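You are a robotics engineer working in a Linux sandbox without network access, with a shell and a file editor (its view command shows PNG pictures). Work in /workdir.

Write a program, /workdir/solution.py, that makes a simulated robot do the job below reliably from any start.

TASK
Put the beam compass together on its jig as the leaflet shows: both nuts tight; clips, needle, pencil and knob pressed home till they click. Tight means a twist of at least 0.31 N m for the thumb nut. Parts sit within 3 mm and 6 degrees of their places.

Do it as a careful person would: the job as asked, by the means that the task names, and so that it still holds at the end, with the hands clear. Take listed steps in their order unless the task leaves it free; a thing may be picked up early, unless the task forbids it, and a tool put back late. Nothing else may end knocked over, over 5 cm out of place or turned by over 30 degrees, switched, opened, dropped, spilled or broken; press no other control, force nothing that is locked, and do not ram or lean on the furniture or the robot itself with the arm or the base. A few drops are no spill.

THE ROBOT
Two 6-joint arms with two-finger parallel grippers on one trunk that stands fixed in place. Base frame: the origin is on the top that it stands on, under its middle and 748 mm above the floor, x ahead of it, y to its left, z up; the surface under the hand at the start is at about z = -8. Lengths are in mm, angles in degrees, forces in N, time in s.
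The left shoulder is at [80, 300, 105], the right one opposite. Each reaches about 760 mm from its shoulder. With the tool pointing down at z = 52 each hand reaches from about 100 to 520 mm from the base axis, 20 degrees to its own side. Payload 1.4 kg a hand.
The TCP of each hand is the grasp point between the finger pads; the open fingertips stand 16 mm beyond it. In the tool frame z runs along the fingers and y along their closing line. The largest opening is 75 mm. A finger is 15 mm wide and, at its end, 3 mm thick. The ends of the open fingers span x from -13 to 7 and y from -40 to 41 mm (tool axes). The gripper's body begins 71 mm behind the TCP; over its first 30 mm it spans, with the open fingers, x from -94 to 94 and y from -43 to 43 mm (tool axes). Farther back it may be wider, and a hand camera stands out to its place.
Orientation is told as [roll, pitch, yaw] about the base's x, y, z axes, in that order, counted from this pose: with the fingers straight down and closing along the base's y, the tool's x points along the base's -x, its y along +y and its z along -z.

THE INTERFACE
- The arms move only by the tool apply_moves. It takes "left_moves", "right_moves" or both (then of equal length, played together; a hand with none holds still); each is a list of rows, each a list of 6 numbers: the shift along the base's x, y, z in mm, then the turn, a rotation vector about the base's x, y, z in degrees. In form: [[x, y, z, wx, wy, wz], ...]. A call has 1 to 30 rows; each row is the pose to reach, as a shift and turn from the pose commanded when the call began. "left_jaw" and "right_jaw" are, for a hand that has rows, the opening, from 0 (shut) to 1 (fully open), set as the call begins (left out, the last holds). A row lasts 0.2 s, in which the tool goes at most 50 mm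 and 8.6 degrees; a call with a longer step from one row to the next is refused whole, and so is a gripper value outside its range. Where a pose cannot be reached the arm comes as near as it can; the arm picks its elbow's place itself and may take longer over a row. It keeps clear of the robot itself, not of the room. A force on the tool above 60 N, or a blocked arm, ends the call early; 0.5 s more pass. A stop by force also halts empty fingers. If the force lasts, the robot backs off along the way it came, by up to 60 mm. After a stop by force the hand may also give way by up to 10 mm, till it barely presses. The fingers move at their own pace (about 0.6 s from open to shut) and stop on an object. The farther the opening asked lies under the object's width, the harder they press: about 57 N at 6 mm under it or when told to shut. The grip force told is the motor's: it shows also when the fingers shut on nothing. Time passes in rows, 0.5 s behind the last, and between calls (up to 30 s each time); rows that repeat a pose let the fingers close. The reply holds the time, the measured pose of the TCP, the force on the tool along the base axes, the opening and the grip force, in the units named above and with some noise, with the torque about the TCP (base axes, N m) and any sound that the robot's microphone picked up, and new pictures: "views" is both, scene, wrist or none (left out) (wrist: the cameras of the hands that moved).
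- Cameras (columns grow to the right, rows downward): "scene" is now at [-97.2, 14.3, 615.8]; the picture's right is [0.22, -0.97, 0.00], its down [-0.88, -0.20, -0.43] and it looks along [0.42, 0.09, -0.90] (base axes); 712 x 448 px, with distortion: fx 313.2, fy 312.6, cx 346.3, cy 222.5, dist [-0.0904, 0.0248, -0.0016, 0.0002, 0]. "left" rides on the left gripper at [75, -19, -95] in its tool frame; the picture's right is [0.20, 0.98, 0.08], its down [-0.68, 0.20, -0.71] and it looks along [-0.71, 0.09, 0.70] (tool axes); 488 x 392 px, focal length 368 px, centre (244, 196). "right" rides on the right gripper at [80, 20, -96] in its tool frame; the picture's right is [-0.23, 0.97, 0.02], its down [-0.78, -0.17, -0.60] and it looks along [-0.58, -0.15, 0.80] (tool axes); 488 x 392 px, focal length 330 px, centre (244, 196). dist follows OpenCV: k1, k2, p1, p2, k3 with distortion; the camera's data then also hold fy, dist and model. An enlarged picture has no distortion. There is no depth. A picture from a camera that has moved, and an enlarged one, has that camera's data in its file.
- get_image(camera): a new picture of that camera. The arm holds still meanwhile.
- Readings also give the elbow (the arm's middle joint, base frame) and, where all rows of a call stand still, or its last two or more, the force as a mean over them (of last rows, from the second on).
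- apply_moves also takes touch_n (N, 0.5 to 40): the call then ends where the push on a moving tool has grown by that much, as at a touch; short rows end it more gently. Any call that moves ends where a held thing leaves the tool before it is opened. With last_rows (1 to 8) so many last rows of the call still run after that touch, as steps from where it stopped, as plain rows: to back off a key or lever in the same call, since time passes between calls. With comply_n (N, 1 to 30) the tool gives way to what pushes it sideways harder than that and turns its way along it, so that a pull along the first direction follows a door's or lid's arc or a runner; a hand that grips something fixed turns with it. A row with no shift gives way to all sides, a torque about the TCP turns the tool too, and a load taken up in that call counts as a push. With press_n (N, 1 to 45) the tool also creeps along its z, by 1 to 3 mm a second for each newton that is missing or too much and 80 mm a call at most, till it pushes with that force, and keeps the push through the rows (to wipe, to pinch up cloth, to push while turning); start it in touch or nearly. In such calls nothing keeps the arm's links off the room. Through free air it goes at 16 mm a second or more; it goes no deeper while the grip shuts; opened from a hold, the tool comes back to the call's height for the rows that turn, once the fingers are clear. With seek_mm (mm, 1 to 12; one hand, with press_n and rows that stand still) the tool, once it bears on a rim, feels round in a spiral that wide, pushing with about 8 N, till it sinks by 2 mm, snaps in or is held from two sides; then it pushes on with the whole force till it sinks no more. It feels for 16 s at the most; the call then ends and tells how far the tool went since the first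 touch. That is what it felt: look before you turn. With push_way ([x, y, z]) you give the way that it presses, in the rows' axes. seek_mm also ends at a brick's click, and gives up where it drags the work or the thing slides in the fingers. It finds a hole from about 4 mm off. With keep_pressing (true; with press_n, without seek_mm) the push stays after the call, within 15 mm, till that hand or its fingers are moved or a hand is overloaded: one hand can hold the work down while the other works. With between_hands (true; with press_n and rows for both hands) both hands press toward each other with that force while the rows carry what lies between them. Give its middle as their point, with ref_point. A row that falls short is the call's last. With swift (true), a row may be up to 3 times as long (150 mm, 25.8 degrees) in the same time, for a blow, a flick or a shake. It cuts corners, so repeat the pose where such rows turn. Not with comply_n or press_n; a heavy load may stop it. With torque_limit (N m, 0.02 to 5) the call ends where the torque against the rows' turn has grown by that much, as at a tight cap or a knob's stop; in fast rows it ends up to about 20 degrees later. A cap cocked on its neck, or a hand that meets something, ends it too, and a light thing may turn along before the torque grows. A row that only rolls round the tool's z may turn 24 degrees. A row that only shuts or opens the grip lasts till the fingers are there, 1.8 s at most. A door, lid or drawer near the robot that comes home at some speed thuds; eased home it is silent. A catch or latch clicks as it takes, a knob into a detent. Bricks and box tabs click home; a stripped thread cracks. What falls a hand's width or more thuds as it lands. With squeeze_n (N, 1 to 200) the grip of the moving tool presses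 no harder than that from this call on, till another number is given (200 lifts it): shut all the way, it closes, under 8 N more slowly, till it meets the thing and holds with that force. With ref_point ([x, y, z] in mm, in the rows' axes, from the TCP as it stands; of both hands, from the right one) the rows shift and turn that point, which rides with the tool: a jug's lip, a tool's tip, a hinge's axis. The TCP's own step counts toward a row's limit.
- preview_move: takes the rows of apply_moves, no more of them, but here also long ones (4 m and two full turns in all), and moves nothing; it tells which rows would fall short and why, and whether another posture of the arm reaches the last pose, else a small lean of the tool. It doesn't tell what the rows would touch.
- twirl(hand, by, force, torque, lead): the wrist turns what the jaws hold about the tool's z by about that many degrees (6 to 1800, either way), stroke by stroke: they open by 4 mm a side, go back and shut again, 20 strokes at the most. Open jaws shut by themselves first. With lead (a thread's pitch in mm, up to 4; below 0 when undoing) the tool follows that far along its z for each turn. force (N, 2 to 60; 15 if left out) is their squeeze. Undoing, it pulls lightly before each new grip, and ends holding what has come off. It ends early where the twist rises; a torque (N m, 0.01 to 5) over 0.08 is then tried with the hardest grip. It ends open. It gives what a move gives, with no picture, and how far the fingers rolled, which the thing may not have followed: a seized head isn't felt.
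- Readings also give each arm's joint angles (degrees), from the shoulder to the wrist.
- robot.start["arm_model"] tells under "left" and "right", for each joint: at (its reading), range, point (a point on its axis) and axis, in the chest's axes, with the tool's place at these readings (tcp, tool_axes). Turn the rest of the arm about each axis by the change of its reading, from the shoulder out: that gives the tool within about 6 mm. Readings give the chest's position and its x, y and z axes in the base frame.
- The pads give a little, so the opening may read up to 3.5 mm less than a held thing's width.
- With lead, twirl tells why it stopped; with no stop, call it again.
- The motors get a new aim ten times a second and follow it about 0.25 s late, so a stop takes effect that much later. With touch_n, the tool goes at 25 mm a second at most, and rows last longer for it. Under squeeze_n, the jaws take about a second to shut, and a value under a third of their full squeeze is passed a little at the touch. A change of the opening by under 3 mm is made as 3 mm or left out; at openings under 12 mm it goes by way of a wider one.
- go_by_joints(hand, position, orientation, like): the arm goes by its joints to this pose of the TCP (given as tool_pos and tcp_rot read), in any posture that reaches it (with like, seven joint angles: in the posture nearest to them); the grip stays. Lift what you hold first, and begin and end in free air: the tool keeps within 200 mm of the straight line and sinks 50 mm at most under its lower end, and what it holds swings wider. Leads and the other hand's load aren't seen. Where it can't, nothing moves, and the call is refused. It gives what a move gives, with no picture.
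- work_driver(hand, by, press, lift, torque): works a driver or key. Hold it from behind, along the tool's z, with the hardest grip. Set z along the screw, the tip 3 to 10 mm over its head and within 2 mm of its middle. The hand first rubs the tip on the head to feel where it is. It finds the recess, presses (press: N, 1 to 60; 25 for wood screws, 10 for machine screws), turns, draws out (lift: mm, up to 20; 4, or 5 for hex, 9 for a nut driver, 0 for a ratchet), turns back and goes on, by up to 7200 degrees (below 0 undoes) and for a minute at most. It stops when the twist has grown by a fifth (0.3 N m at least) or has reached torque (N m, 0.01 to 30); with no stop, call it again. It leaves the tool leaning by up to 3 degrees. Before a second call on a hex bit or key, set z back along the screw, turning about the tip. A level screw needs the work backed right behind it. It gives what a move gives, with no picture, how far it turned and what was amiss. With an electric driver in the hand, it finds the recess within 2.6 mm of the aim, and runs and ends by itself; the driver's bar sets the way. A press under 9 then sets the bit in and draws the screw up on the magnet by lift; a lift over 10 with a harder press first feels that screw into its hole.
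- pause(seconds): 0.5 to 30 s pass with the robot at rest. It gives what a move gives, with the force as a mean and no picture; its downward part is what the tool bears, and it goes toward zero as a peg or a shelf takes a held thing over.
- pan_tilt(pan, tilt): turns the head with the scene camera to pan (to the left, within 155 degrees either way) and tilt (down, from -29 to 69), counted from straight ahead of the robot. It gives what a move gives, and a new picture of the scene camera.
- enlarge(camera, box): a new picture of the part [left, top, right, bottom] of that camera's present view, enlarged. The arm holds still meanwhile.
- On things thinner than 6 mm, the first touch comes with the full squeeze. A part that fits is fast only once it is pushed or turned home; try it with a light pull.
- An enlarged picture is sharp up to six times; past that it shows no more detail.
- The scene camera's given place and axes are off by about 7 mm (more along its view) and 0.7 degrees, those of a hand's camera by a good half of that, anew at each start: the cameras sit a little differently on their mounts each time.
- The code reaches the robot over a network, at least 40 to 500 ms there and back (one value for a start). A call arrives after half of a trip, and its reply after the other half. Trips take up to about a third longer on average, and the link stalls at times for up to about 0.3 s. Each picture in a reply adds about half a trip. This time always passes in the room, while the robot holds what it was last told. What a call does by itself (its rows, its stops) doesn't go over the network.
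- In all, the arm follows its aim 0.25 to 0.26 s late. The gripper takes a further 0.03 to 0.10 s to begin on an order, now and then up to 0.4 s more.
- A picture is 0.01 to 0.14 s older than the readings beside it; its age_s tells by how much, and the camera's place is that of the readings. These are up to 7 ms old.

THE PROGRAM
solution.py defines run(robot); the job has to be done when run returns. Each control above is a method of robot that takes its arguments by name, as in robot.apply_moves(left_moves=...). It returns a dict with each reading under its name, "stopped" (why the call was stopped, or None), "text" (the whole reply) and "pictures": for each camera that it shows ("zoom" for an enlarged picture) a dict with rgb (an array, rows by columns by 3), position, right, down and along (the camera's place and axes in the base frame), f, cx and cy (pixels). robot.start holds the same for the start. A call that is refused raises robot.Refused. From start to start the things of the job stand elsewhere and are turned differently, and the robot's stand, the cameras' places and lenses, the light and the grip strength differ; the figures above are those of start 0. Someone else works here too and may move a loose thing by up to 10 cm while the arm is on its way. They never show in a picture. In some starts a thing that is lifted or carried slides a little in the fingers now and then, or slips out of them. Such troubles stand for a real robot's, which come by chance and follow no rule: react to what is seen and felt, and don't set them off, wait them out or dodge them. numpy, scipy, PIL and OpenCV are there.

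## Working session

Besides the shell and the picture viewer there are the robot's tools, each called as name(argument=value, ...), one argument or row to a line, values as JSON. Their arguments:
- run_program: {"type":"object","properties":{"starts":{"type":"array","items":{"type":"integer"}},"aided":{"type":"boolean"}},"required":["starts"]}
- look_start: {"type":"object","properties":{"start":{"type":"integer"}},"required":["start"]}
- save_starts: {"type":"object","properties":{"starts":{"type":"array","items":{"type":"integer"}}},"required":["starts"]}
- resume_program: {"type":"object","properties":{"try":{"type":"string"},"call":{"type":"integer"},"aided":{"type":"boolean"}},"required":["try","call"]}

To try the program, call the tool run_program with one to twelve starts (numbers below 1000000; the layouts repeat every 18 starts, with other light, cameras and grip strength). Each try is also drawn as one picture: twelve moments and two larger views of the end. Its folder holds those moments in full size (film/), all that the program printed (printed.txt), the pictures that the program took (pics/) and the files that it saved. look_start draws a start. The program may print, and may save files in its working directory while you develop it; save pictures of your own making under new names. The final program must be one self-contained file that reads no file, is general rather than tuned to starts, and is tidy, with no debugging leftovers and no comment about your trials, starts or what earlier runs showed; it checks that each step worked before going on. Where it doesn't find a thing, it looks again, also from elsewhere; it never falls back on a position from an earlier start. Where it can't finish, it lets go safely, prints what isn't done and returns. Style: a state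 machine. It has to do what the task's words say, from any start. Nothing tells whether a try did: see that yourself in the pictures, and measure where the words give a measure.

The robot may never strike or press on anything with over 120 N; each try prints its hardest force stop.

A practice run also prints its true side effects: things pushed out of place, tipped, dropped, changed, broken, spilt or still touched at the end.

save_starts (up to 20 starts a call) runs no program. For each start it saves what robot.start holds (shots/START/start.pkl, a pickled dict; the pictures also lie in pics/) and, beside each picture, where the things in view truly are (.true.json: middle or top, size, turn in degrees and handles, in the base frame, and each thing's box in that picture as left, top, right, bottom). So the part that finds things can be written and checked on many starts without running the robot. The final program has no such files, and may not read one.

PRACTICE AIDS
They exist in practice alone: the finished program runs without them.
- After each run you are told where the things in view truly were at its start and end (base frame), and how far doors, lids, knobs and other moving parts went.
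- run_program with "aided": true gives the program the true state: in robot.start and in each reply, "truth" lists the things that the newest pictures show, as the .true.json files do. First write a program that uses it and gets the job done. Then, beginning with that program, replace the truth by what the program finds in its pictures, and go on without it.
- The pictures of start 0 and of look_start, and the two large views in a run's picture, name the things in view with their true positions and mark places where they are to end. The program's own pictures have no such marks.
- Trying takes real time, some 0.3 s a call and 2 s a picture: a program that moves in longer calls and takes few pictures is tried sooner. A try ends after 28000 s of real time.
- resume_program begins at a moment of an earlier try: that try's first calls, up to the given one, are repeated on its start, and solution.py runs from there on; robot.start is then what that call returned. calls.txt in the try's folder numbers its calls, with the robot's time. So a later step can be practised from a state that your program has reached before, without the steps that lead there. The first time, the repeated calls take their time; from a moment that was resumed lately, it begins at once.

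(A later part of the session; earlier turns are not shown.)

```bash
cd /workdir && wc -l src/*.py && cat src/k_job.py
```

```text
   144 src/a_geometry.py
   129 src/b_shapes.py
   208 src/c_parts.py
   265 src/d_vision.py
   235 src/e_belief.py
   348 src/f_eyes.py
   367 src/g_arms.py
   278 src/h_planner.py
   135 src/i_assembly.py
   339 src/j_hands.py
   388 src/k_job.py
  2836 total


# --------------------------------------------------------------------------- the state machine

MOST_SETBACKS = 10
PRESSING_ROOM = Shape([box(45, 100, (80, 300), "paper")], spacing=100)
KIT = {"jig": JIG, "leaflet": LEAFLET, "beam board": BEAM_BOARD, "needle head": NEEDLE_HEAD, "pencil head": PENCIL_HEAD,
       "pencil": PENCIL, "needle": NEEDLE, "pad 1": PAD, "pad 2": PAD, "nut 1": NUT, "nut 2": NUT,
       "clip 1": CLIP, "clip 2": CLIP, "knob": KNOB, "beam": BEAM, "head board": HEAD_BOARD}
BOARD_SEATS = {BEAM: [(48, 0, 17.3)], NEEDLE: HOLDER_SEATS, PENCIL: HOLDER_SEATS}


class State(Enum):
    """Each state's value names the method of Job that does its work and returns the next state."""
    CLEAR_VIEW = "clear_view"
    CHOOSE_STEP = "choose_step"
    SURVEY = "survey"
    CALIBRATE = "calibrate"
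    LOCATE = "locate"
    APPROACH = "approach"
    PLAN = "plan"
    TAKE = "take"
    CARRY = "carry"
    SET_DOWN = "set_down"
    HAND_OVER = "hand_over"
    PUT_BACK = "put_back"
    INSERT = "insert"
    STOW = "stow"
    PLACE = "place"
    SCREW = "screw"
    BRACE = "brace"
    PRESS = "press"
    VERIFY = "verify"
    END_STEP = "end_step"
    STAND_UP = "stand_up"
    RECOVER = "recover"
    INSPECT = "inspect"
    REPORT = "report"
    DONE = None


@dataclass
class Attempt:
    """What has happened so far in the present step."""
    setbacks: list = field(default_factory=list)
    refuted: list = field(default_factory=list)
    shunned: list = field(default_factory=list)
    stops: int = 0
    origin: np.ndarray = None
    second_chance: bool = False


class Job:
    def __init__(self, robot):
        self.link = Link(robot)
        self.things = {name: Thing(name, kind) for name, kind in KIT.items()}
        self.jig = self.things["jig"]
        self.belief = Belief(list(self.things.values()))
        self.eyes = Eyes(self.link, self.belief)
        self.finder = Finder(self.eyes, self.jig)
        self.room = Room(self.belief, self.eyes, self.jig)
        self.assembly = Assembly(self.things, self.belief, self.eyes)
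        self.hands = {name: Hand(Arm(name, self.link, self.belief, self.room), self.eyes, self.assembly)
                      for name in HANDS}
        self.state, self.todo, self.uncalibrated = State.CLEAR_VIEW, list(STEPS), list(HANDS)
        self.hand, self.move, self.attempt, self.upright = self.hands["left"], None, Attempt(), True

    @property
    def step(self):
        return (self.todo or STEPS[-1:])[0]

    @property
    def part(self):
        return self.things[self.step.part]

    def other(self, hand):
        return self.hands[HANDS[hand.name == "left"]]

    def run(self):
        while self.state is not State.DONE:
            try:
                self.state = getattr(self, self.state.value)()
            except Trouble as trouble:
                print(f"{self.state.name}: {trouble}")
                self.attempt.setbacks.append(trouble)
                self.state = State.RECOVER if len(self.attempt.setbacks) <= MOST_SETBACKS + 3 else State.REPORT

    def hands_near(self, point):
        return sorted(self.hands.values(), key=lambda hand: length(ARM_FOOT[hand.name] - point))

    def park_hands(self):
        for hand in self.hands.values():
            hand.park()

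    def reachable(self, name, tool):
        other = self.other(self.hands[name])
        if not other.arm.held():
            other.park()
        return self.hands[name].arm.reaches(tool)

    def seek(self, thing, camera="scene", cells=None, likely=()):
        """Searches for a thing: on its seats on the beam board, then outward from where it was last known."""
        board = self.things["beam board"]
        seats = BOARD_SEATS.get(thing.kind, []) if board.located else []
        likely = [*likely, *(self.belief.pose(board) @ frame(np.array(seat) * self.belief.scale, Z * 90) for seat in seats)]
        cells = cells or cells_near(thing.hint)[:9 if thing.kind.grips and len(self.attempt.setbacks) < 2 else None]
        return self.finder.find(camera, thing, cells, likely, self.attempt.refuted)

    def seek_by_hand(self, thing, likely=()):
        """Searches with the hands' cameras, which see behind what stands in the scene camera's way."""
        for cell in [thing.hint * (1, 1, 0), *cells_near(thing.hint)[:6]]:
            for hand in self.hands_near(cell):
                self.other(hand).park()
                self.finder.tiles.clear()
                if hand.view(cell, 330) and self.seek(thing, hand.name, [cell], likely):
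                    return True
        return False

    def confirm_from_afar(self, spot, pose):
        for hand in self.hands_near(spot):
            self.other(hand).park()
            if hand.view(spot, 220) and self.finder.confirm(hand.name, self.part, pose):
                self.hand = hand
                return True
        return False

    def adopt(self, move):
        if move is None:
            raise Unreachable(self.part)
        self.move, self.hand = move, self.hands[move.hand]

    def next_move(self, leeway, giver=None):
        planner = Planner(self.room, self.part, self.step.lift, self.attempt.shunned)
        return planner.first_move(self.assembly.seat(self.step), self.step.fastening == "screw", leeway,
                                  self.attempt.stops, self.reachable, giver)

    def clear_view(self):
        for hand in self.hands.values():
            hand.arm.relax()
            hand.arm.follow([hand.arm.raised(hand.arm.joints, 150), PARKED[hand.name]], 30)
        return State.CHOOSE_STEP

    def choose_step(self):
        if len(self.attempt.setbacks) > MOST_SETBACKS:
            self.park_hands()
            return State.REPORT
        if not self.jig.located:
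            return State.SURVEY
        if self.uncalibrated:
            return State.CALIBRATE
        if not self.upright:
            return State.STAND_UP
        if self.step.fastening == "stow" and len(self.attempt.setbacks) + self.attempt.stops > 0:
            return State.END_STEP
        return State.LOCATE if self.todo else State.INSPECT

    def survey(self):
        """Finds the jig and everything around it."""
        self.park_hands()
        self.finder.tiles.clear()
        self.eyes.turn_head(self.jig.hint)
        self.eyes.balance("scene")
        if not (self.seek(self.jig) or self.seek_by_hand(self.jig)):
            raise Trouble("the jig was not found")
        leaflet = self.things["leaflet"]
        behind = self.belief.pose(self.jig) @ LEAFLET.resting(LEAFLET.rests[0][0], 0, 275 * Y, 1)
        self.belief.put(leaflet, behind, spread((40, 40, 3), (0.5, 0.5, 5)))
        self.eyes.look("scene", [leaflet], border=40)
        for thing in self.things.values():
            if not thing.located:
                side = -1 if re.search("head|pad|nut", thing.name) else 1
                thing.hint = carry(self.belief.pose(self.jig), 250 * side * X)
                (self.finder.trace_board if thing.name == "head board" else self.seek)(thing)
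        return State.CHOOSE_STEP

    def calibrate(self):
        self.park_hands()
        self.hands[self.uncalibrated[0]].calibrate()
        self.uncalibrated.pop(0)
        self.todo = self.assembly.precautions() + STEPS
        return State.CHOOSE_STEP

    def locate(self):
        """Makes sure of the jig's place and the part's, and after a setback of the boards' too."""
        boards = [thing for thing in self.belief.located() if thing.kind.fittings and self.attempt.setbacks]
        for thing in (self.jig, *boards, self.part):
            if thing.located and self.eyes.look("scene", [thing], border=30) == [False]:
                self.belief.lose(thing)
        if not all(thing.located for thing in (self.jig, *boards)):
            return State.SURVEY
        if not self.part.located:
            self.park_hands()
            self.finder.tiles.clear()
            likely = [self.assembly.seat(self.step) @ frame(Z * self.step.rest)] if self.attempt.origin is not None else []
            if not (self.seek(self.part, likely=likely) or self.seek_by_hand(self.part, likely)):
                self.attempt.refuted.clear()
                raise Trouble(f"the {self.part.name} was not found")
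        return State.APPROACH

    def approach(self):
        """Takes a close look at the part, which a former try may have left on its seat."""
        move, spot = self.next_move(leeway=15), self.eyes.corners(self.part).mean(axis=0)
        pose = self.belief.pose(self.part)
        if move:
            self.adopt(move)
            self.hand.approach(self.part, move)
        if not (move and self.hand.sees(self.part) and self.finder.confirm(self.hand.name, self.part, pose)
                or self.confirm_from_afar(spot, pose)):
            self.belief.lose(self.part)
            self.attempt.refuted.append(spot)
            raise Trouble(f"the {self.part.name} is not where it was")
        if self.assembly.entered(self.step) and self.step.fastening in ("press", "stow"):
            return State.VERIFY if self.step.fastening == "press" else State.END_STEP
        if self.assembly.seated(self.step) and self.step.fastening == "place":
            return State.VERIFY
        self.finder.settle(self.part)
        return State.PLAN

    def plan(self):
        self.adopt(self.next_move(leeway=2 + len(self.attempt.setbacks)))
        if self.part.carrier in HANDS:
            return State.CARRY
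        return State.END_STEP if self.step.fastening == "stow" and self.move.ending != "insert" else State.TAKE

    def take(self):
        self.hand.grip(self.part, self.move)
        if self.assembly.entered(self.step) and self.step.fastening == "screw":
            return State.SCREW
        tool = self.hand.arm.pose
        self.attempt.origin = moved(tool, (self.belief.pose(self.part) - tool)[:3, 3] * (1, 1, 0))
        self.attempt.second_chance = True
        self.hand.lift(self.part, self.step.lift)
        return State.PLAN

    def carry(self):
        self.hand.hover(moved(self.move.target, Z * self.step.lift) @ inverse(self.part.pose), 25)
        self.hand.inspect_grip(self.part)
        return State(self.move.ending)

    def set_down(self):
        self.hand.set_down(self.part, self.move)
        self.attempt.stops += 1
        if self.attempt.stops > 3:
            raise Trouble(f"the {self.step.part} was set down too often")
        return State.CHOOSE_STEP

    def hand_over(self):
        giver = self.hand
        self.attempt.stops += 1
        self.adopt(self.next_move(leeway=0.1, giver=giver.name))
        self.hand.grip(self.part, self.move)
        if not self.hand.holds():
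            raise Trouble(f"the {self.hand.name} hand missed the {self.step.part}")
        giver.let_go(self.part, 50, self.hand.name)
        self.hand.lift(self.part, 10)
        return State.PLAN

    def put_back(self):
        """Brings the part back to its spot, with the tool as high and as turned as when it took it."""
        pose = self.attempt.origin @ self.part.pose
        self.move.target = self.move.place = moved(pose, (self.attempt.origin - pose)[:3, 3] * (1, 1, 0))
        self.hand.hover(moved(self.move.target, Z * self.step.lift) @ inverse(self.part.pose), 25)
        return State.SET_DOWN

    def insert(self):
        """After a setback the other hand's camera watches too, and the hand feels around for longer."""
        self.link.clicked, helper = False, self.other(self.hand)
        if self.attempt.setbacks and helper.view(self.assembly.nose(self.step), 240):
            self.hand.insert(self.step, [helper.name], (0, 2 * Y, -2 * Y, X, -X, 3 * Y, -3 * Y, Z, -Z))
            helper.park()
        else:
            self.hand.insert(self.step, [], (0, 0, Y, -Y))
        return State.PLACE if self.step.fastening == "press" else State(self.step.fastening)

    def stow(self):
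        self.hand.lower(self.step)
        self.hand.let_go(self.part, self.move.standoff, None)
        if self.eyes.misses(self.hand.name, self.part):
            raise Missing(self.part)
        return State.END_STEP

    def place(self):
        self.hand.lower(self.step)
        self.hand.let_go(self.part, self.move.standoff, self.jig)
        return State.VERIFY

    def screw(self):
        self.hand.screw(self.step)
        return State.VERIFY

    def brace(self):
        """The far hand takes hold of the beam."""
        presser, beam = self.hands[self.step.presser], self.things["beam"]
        presser.park()
        self.upright = False
        kept_free = PRESSING_ROOM, self.assembly.seat(self.step) @ frame(Z * self.part.kind.grips[0][0][2]), 1
        self.adopt(Planner(self.room, beam).pushing_grips(self.other(presser).name, [kept_free])[0])
        self.hand.grip(beam, self.move)
        return State.PRESS

    def press(self):
        helper, arm = self.hand, self.other(self.hand).arm
        neighbours = [(shape, pose, 1) for shape, pose in self.eyes.body(helper.name)]
        moves = Planner(self.room, self.part, 0, self.attempt.shunned).pushing_grips(arm.hand, neighbours)
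        self.adopt(next((move for force, extra in ((36, 3), (26, 12)) for move in moves if move.cost < moves[0].cost + extra
                         and arm.can_push(self.belief.pose(self.part) @ move.tool, move.standoff, force)), moves[0]))
        self.hand.grip(self.part, self.move)
        self.hand.press(self.step, helper)
        self.hand.let_go(self.part, self.move.standoff, self.jig)
        helper.let_go(self.things["beam"], 25, self.jig)
        if not self.link.clicked:
            raise Trouble(f"the {self.step.part} did not click")
        return State.VERIFY

    def verify(self):
        """A pressed part is home once it has clicked; any other has to be seen on its seat."""
        step = self.step
        pressed = step.fastening == "press" and self.link.clicked
        unpressed = step.fastening == "press" and not pressed
        self.assembly.unsettle()
        for height in (step.rest * unpressed, self.assembly.height(step)):
            self.assembly.expect(step, height)
            if self.assembly.watch(step, self.hand.name, "scene") is not False or pressed:
                break
        else:
            raise Missing(self.part)
        if unpressed:
            return State.BRACE
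        if not (pressed or self.assembly.seated(step)):
            raise Trouble(f"the {step.part} does not sit well")
        return State.END_STEP

    def end_step(self):
        self.todo.pop(0)
        self.attempt, self.link.clicked = Attempt(), False
        return State.CHOOSE_STEP

    def stand_up(self):
        """With its points in front the compass tips easily. Where it has, a hand stands it up again."""
        self.park_hands()
        self.upright = not self.assembly.tipped()
        if not self.upright:
            self.attempt.setbacks.append(Trouble("the compass has tipped"))
            for step in STEPS[:len(STEPS) - len(self.todo)]:
                self.assembly.expect(step)
            beam, hand = self.things["beam"], HANDS[len(self.attempt.setbacks) % 2]
            self.adopt(Planner(self.room, beam).pushing_grips(hand, spares=(32, 24))[0])
            self.hand.stand_up(beam, self.move)
        return State.CHOOSE_STEP

    def recover(self):
        """Frees the hands from the work, and goes on from what is still in them."""
        trouble = self.attempt.setbacks[-1]
        self.upright &= self.step.fastening != "press"
        if len(self.attempt.setbacks) > 1 or not isinstance(trouble, Missing):
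            self.attempt.shunned.append((self.hand.name, self.hand.arm.joints))
        for hand in [each for each in (self.hand, self.other(self.hand)) if not each.withdraw(self.step.lift)]:
            if not hand.withdraw(self.step.lift):
                raise Trouble(f"the {hand.name} hand does not come free")
        if self.part.located and self.part.carrier in HANDS:
            self.hand = self.hands[self.part.carrier]
            hopeful, self.attempt.second_chance = self.attempt.second_chance and not isinstance(trouble, Missing), False
            return State.PLAN if hopeful and len(self.attempt.setbacks) <= MOST_SETBACKS else State.PUT_BACK
        if isinstance(trouble, Missing) and trouble.thing is self.part and self.part.located:
            if isinstance(trouble, Unreachable):
                self.attempt.refuted.append(self.eyes.corners(self.part).mean(axis=0))
            self.belief.lose(self.part)
        return State.CHOOSE_STEP

    def inspect(self):
        """Looks the finished compass over, with each hand's camera in turn."""
        for hand in self.hands.values():
            self.other(hand).park()
            if hand.view(self.assembly.seat(STEPS[2])[:3, 3], 300):
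                self.assembly.unsettle()
                for step in STEPS:
                    self.assembly.watch(step, hand.name)
        self.park_hands()
        self.todo = [step for step in STEPS if not self.assembly.seated(step, 2)]
        return State.REPORT

    def report(self):
        print("Not done: " + ", ".join(step.part for step in self.todo) if self.todo else "The compass is assembled.")
        return State.DONE


def run(robot):
    Job(robot).run()
```

```bash
cd /workdir && cat src/j_hands.py
```

```text
# --------------------------------------------------------------------------- handling

TIGHT_TORQUE = 0.7  # N m as read, which includes the wrist's friction
SEATED_TORQUE = 0.2
FULL_SQUEEZE, LIGHT_SQUEEZE = 200, 20


def tolerance(axes, shifts, turns):
    return np.kron(np.eye(2), axes[:3, :3]) @ np.sqrt(spread(shifts, turns))


class Hand:
    """What one arm can do, guided by its camera."""

    def __init__(self, arm, eyes, assembly):
        self.arm, self.eyes, self.assembly = arm, eyes, assembly
        self.name, self.link, self.belief, self.room = arm.hand, arm.link, arm.belief, arm.room

    @property
    def parked(self):
        return np.abs(self.arm.joints - PARKED[self.name]).max() < 5

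    def park(self):
        if not self.parked:
            self.arm.travel(PARKED[self.name])

    def withdraw(self, lift):
        """Ends every push, and lifts what the hand carries or else lets go and parks. False where that fails."""
        arm = self.arm
        try:
            arm.relax()
            if arm.held() and self.holds():
                arm.slide(moved(arm.pose, Z * lift), 6)
                return True
            for thing in arm.held():
                self.belief.lose(thing)
            if not self.parked:
                arm.set_jaw(arm.opening + 11 * self.holds())
                arm.slide(arm.pose @ frame(-Z * 30), 6)
                self.park()
        except Trouble:
            return False
        return True

    def hover(self, tool, height, opening=None):
        """Goes to a place over a tool pose, higher than asked if there is no room."""
        joints = self.belief.joints_to_reach(self.name, tool)[0]
        places = [self.arm.raised(joints, height + more) for more in (0, 25, 50, 80)]
        self.arm.travel(places[np.minimum(self.arm.gaps(places, opening), 4).argmax()], opening)

    def sees(self, thing):
        middle = self.eyes.corners(thing).mean(axis=0)
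        return self.room.sight(self.name, self.arm.joints, middle, self.room.obstacles(self.name, [thing]))[0] > 6

    def viewpoints(self, point, distance):
        """Joint angles, well clear of everything, at which the camera sees a point from that distance."""
        turns = [rotation(Z * yaw) @ rotation((roll, pitch, 0)) @ FINGERS_DOWN
                 for yaw in range(-180, 180, 20) for pitch in (-20, 0, 20, 40, 55) for roll in (-25, 0, 25)]
        ahead = carry(self.eyes.mount[self.name], unit((0, -0.15, 1)) * distance)
        tools = np.array([frame(point - turn @ ahead, turn) for turn in turns])
        joints, margins = self.belief.joints_to_reach(self.name, tools)
        joints = thinned(joints[(margins > 8) & (np.abs(joints[:, 0]) < 75)], 60)
        if len(joints):
            probes = self.room.hand_probes(self.name, WIDEST_OPENING)
            joints = joints[self.room.gaps(self.name, joints, probes, self.room.obstacles(self.name), 46) > 45]
        return joints

    def view(self, point, distance):
        """Turns the camera to a point, if the arm can, and by choice along a free line of sight."""
        views = self.viewpoints(point, distance)
        if len(views):
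            free = self.room.sight(self.name, views, point, self.room.obstacles(self.name))
            self.arm.travel(views[(np.linalg.norm(views - PARKED[self.name], axis=1) - 10 * free).argmin()], WIDEST_OPENING)
        return len(views) > 0

    def calibrate(self):
        """Shows the jig to the camera in postures that differ as much as may be."""
        arm, jig = self.arm, self.assembly.jig
        self.belief.forget(self.name, "foot", "joints", "sag", "play", "camera")
        views = np.vstack([self.viewpoints(carry(self.belief.pose(jig), 50 * Z), distance) for distance in (280, 380)])
        seen, verdicts = [arm.joints], []
        for count in range(min(7, len(views))):
            apart = np.linalg.norm(views[:, None] - np.array(seen), axis=2).min(axis=1)
            seen.append(views[apart.argmax() if count else apart.argmin()])
            arm.travel(seen[-1], 40 if count == 0 else WIDEST_OPENING)
            if count == 0:
                self.eyes.balance(self.name)
                self.eyes.look_at_fingers(self.name)
                arm.set_jaw(WIDEST_OPENING)
            for _ in range(1 + (count < 2)):
                self.belief.doubt_errors(self.name, 0.25 * (count < 3))
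                verdicts += self.eyes.look(self.name, [jig], border=40)
        if verdicts[-5:].count(False) > 1:
            raise Trouble(f"the {self.name} camera does not see the jig as it should")

    def aim(self, look, miss, allowed, tries, farthest=np.inf):
        """Looks and corrects by turns until the miss, a step and the point that it is about, is small enough.

        It leaves off where the hand is held up, rather than push on. Gives the last miss as a share of what is allowed."""
        last, futile = np.zeros(3), 0
        for count in range(tries + 1):
            look()
            step, point = miss()
            share = np.abs(np.linalg.solve(allowed, step)).max()
            last, futile = step[:3], (futile + 1) * (step[:3] @ last > 0.75 * last @ last > 4)
            if share < 1 or count == tries or futile > 2 or length(last) > farthest:
                return share
            self.arm.correct(step, point, allowed)

    def aim_tips(self, look, goal, shifts, turns, worst=2.5, farthest=np.inf):
        def miss():
            tips = self.arm.pose @ frame(Z * FINGERTIP)
            return step_between(tips, goal() @ frame(Z * FINGERTIP)), tips[:3, 3]

        if self.aim(look, miss, tolerance(self.arm.pose, shifts, turns), 7, farthest) > worst:
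            raise Trouble(f"the {self.name} hand does not get into place")

    def holds(self):
        return self.arm.opening > 2 and self.link.reading[f"{self.name}_gripper_force"] > 8

    def square(self, thing):
        """Supposes that the jaws have turned a thing flat against themselves, as surely as their opening fits that."""
        point, axis, width, _ = max(thing.kind.grips, key=lambda grip: abs(thing.pose[1, :3] @ grip[1]))
        pinch, across = frame(np.array(point) * self.belief.scale), thing.pose[:3, :3] @ axis
        pose = moved(thing.pose @ pinch, turn=turn_onto(across, Y * across[1]))
        misfit = max(abs(self.arm.opening + 0.8 - width * self.belief.scale) - 0.6, 0)
        doubt = spread((1, 0.4, 1), (0.4, 1.5, 0.4)) + min(misfit, 1) * spread(1.5, 10)
        self.belief.put(thing, moved(pose, -Y * pose[1, 3]) @ inverse(pinch), doubt, self.name)

    def inspect_grip(self, thing):
        """Sees how the thing sits in the fingers, where it may have slid."""
        for shift, turn, passing in ((1, 1.5, (True, None)), (4, 12, (True,))):
            self.belief.stir(thing, shift, turn)
            if self.holds() and self.eyes.look(self.name, [thing])[0] in passing:
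                return
        raise Missing(thing)

    def look_around(self, thing):
        corners = self.eyes.corners(thing)
        around = [other for other in self.belief.located() if other is not thing and other.kind.shape.clearance(
            carry(inverse(self.belief.pose(other)), corners)).min() < 80]
        for other in around:
            if other.carrier is None and other.kind is not JIG:
                self.belief.stir(other, 1.5, 0.3)
        if around:
            self.eyes.look(self.name, around, corners, 90)

    def approach(self, thing, move):
        """Hovers over a thing and looks at what lies around it."""
        self.arm.relax()
        self.hover(self.belief.pose(thing) @ move.tool @ frame(-Z * move.standoff), 45, max(move.opening, 50))
        self.look_around(thing)

    def grip(self, thing, move):
        """Shuts the jaws on a thing. As it is seen better, the hand follows it but keeps its own planned lean."""
        planned = self.belief.pose(thing) @ move.tool

        def goal(back):
            tips = self.belief.pose(thing) @ move.tool @ frame(Z * FINGERTIP)
            tips = moved(planned, (tips - planned)[:3, 3], turn_onto(planned[:3, 1], tips[:3, 1]))
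            return tips @ frame(-Z * (FINGERTIP + back))

        def look():
            if self.eyes.misses(self.name, thing):
                raise Missing(thing)
            if self.belief.joints_to_reach(self.name, goal(0))[1] < 0:
                raise Trouble(f"the {self.name} hand cannot take the {thing.name} that way")

        if length(step_between(self.arm.pose, goal(move.standoff)) - 45 * np.eye(6)[2]) > 20:
            self.approach(thing, move)
            look()
        self.arm.slide(goal(move.standoff), 8, opening=move.opening)
        self.aim_tips(look, lambda: goal(move.standoff), (2, (move.opening - move.width) / 8, 2), 1.5)
        self.arm.slide(goal(0), 4)
        self.aim_tips(look, lambda: goal(0), (1.2, 1.5, 1), 1.5, worst=4, farthest=9)
        self.arm.set_jaw(0, squeeze_n=FULL_SQUEEZE)
        if self.arm.opening > move.width + 3.5:
            raise Trouble(f"the {self.name} hand has caught more than the {thing.name}")

    def lift(self, thing, height):
        self.belief.hand_over(thing, self.name)
        if thing.kind.flat:
            self.square(thing)
        self.arm.slide(moved(self.arm.pose, Z * height), 6)
        self.inspect_grip(thing)

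    def let_go(self, thing, standoff, carrier):
        self.arm.set_jaw(self.arm.opening + 11)
        self.belief.hand_over(thing, carrier)
        self.arm.slide(self.arm.pose @ frame(-Z * standoff), 6)

    def set_down(self, thing, move):
        def goal(height):
            return moved(move.target, Z * height) @ inverse(thing.pose)

        self.look_around(thing)
        self.arm.slide(goal(6), 6)
        self.aim_tips(lambda: self.look_around(thing), lambda: goal(5), (3, 3, 2.5), 2, worst=5, farthest=12)
        spot = self.belief.pose(thing)[:3, 3]
        self.arm.dip(spot, spot[2] - move.target[2, 3] + 1.5)
        self.let_go(thing, move.standoff, None)
        self.belief.put(thing, moved(move.place, (self.belief.pose(thing) - move.target)[:3, 3]), spread(3, 5))
        self.eyes.look(self.name, [thing])

    def insert(self, step, witnesses, ways):
        """Aims the held part just over its seat's mouth, a little aside in each of these ways, and dips it until it sinks."""
        arm, assembly = self.arm, self.assembly
        top, entry = step.depth * self.belief.scale, np.clip(step.entry, 3, 7)
        entered = top - min(0.35 * step.entry, 4.5)

        def look():
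            if assembly.watch(step, self.name, *witnesses) is False:
                self.inspect_grip(assembly.things[step.part])

        def miss():
            nose, away = assembly.nose(step), np.r_[aside[:2], top, 0, 0, aside[2]] - assembly.offset(step)
            return np.kron(np.eye(2), assembly.seat(step)[:3, :3]) @ away - 4 * arm.lowering(nose), nose

        assembly.watch(step, self.name, "scene")
        arm.slide(assembly.tool_for(step, top + 6), 5)
        for way in ways:
            aside = 1.3 * np.multiply(way, (*step.play[:2], min(step.play[4], 1.5)))
            assembly.watch(step, "scene")
            allowed = tolerance(assembly.seat(step), (*step.play[:2], 1), step.play[2:])
            allowed[:, 2] = 2 * arm.lowering(assembly.nose(step))
            if self.aim(look, miss, allowed, 14) > 1 and length(miss()[0][:3]) > 3.5:
                raise Trouble(f"the {step.part} does not get over its seat")
            for beyond in (1, 3):
                arm.dip(assembly.nose(step), assembly.height(step) - top + entry + beyond)
                assembly.unsettle()
                self.belief.stir(assembly.things[step.part], 0.3, 0.5)
                look()
                if assembly.height(step) < entered:
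                    return
            arm.dip(assembly.nose(step), -4.5)
        raise Trouble(f"the {step.part} does not enter")

    def lower(self, step):
        """Lets the entered part down as far as it goes without force. Where it sticks, the hand leans on it and stirs."""
        def sink(height, stirring=0):
            goal = self.assembly.tool_for(step, height)
            self.arm.slide(goal, 4, free=False)
            if stirring > 2:
                self.arm.circle(goal, stirring)
            self.belief.stir(self.assembly.things[step.part], 0.5, 0.5)
            self.assembly.unsettle()
            self.assembly.watch(step, self.name)

        if self.assembly.height(step) < step.rest + 1.2:
            return
        for stage in np.arange(step.depth * self.belief.scale - 12, 24, -12):
            sink(stage)
        for beyond in (-1, 3, 6, 8, 10):
            sink(step.rest - beyond, 0.6 * beyond)
            slack = max(3.5, beyond * step.entry / 20 * (step.fastening == "press"))
            if self.assembly.height(step) < step.rest + (1.8 if step.base == "beam" and beyond < 8 else slack):
                return
        raise Trouble(f"the {step.part} sticks on its way down")

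    def ring(self, step, height, grip):
        """Joint angles, clockwise, along the longest turn that the hand can make with this grip on the nut."""
        nut = self.assembly.seat(step) @ frame(Z * height)
        poses = np.array([nut @ frame(turn=Z * yaw) @ grip for yaw in range(360, -360, -3)])
        joints, margins = self.belief.joints_to_reach(self.name, poses)
        return max((run[1:] for run in np.split(joints, np.flatnonzero(margins < 2))), key=len)

    def wind(self, step, grip):
        """Turns the held nut as far as the wrist goes. True once it is tight."""
        def ahead():
            ring = self.ring(step, max(self.assembly.height(step) - 1.5, -0.3), grip)
            return ring[ring[:, 5] < self.arm.joints[5] - 2]

        with contextlib.suppress(Stopped):
            while len(ahead()) > 2 and self.link.moment(self.name)[2] < SEATED_TORQUE:
                self.arm.follow(ahead()[:40], 33, free=False, squeeze_n=LIGHT_SQUEEZE, torque_limit=SEATED_TORQUE)
        for joints in ahead()[:15]:
            self.arm.play([joints] * 2, squeeze_n=FULL_SQUEEZE)
            if self.link.moment(self.name)[2] > TIGHT_TORQUE:
                self.arm.set_jaw(0)
                return True
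        return False

    def screw(self, step):
        """Screws the nut down, stroke by stroke, until it is tight on its seat."""
        arm, assembly = self.arm, self.assembly
        grip = inverse(nearest_twin(NUT, self.belief.pose(assembly.things[step.part]), frame(), self.belief.scale)) @ arm.pose
        regrips = [frame(3.5 * Z, rotation(-Y * lean) @ FINGERS_DOWN) @ frame(-Z * FINGERTIP) for lean in range(0, 25, 4)]
        regrip = max(regrips, key=lambda each: min(len(self.ring(step, step.depth + 4, each)), 60))
        for _ in range(40):
            height, start = assembly.height(step), arm.joints[5]
            assembly.expect(step, height)
            tight, grip = self.wind(step, grip), regrip
            assembly.unsettle()
            assembly.expect(step, max(height - (start - arm.joints[5]) / 240, 0))
            arm.set_jaw(56)
            if assembly.watch(step, self.name) is False:
                raise Missing(assembly.things[step.part])
            if tight and assembly.height(step) < 1.5:
                arm.slide(moved(arm.pose, Z * 22), 6)
                return
            ring = self.ring(step, assembly.height(step) + 1, grip)
            arm.follow(np.vstack([ring[ring[:, 5] > arm.joints[5]][::-1], ring[0]]), 45)
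            goal = moved(self.belief.frames(self.name, ring[0])[6], -Z)
            self.aim_tips(lambda: assembly.watch(step, self.name), lambda: goal, (1.2, 2, 1.2), (2, 2, 10))
            arm.set_jaw(0, squeeze_n=LIGHT_SQUEEZE)
            arm.set_jaw(0)
        raise Trouble(f"the {step.part} does not get tight")

    def stand_up(self, beam, move):
        """Shuts the jaws where the beam belongs, which draws a tipped compass upright, and presses it onto the jig."""
        def goal(back):
            return self.belief.pose(beam) @ move.tool @ frame(-Z * back)

        self.hover(goal(move.standoff), 45, move.opening)
        for back in (move.standoff, 0):
            self.arm.slide(goal(back), 5)
            self.aim_tips(lambda: self.eyes.look(self.name, [self.assembly.jig]), lambda: goal(back), 1.5, 1.5, worst=4)
        self.arm.set_jaw(0, squeeze_n=FULL_SQUEEZE)
        for force in (10, 0):
            self.arm.push(self.arm.motors, -force * Z)
        self.let_go(beam, move.standoff, self.assembly.jig)

    def press(self, step, helper):
        """Pushes the gripped part down ever harder until it clicks, while the helper keeps the beam from tipping."""
        across, up = self.belief.pose(self.assembly.jig)[:3, 1:3].T
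        along, start, braced = np.cross(across, up), self.arm.pose, helper.arm.motors
        wrist = helper.arm.windup(braced)[:, 3:]
        for force in range(6, 49, 3):
            brace = 0.3 * force * across * (step.base != "beam") - (10 + 0.5 * force) * up
            easing = -(along @ wrist) @ (brace @ wrist) / length(along @ wrist) ** 2
            helper.arm.push(braced, brace + along * np.clip(easing, -10, 10))
            joints = self.belief.joints_to_reach(self.name, moved(start, Z * (self.arm.pose - start)[2, 3]))[0]
            self.arm.push(joints, -force * up)
            if self.link.clicked:
                break
        for arm in (self.arm, helper.arm):
            arm.push(arm.motors, np.zeros(3))
```

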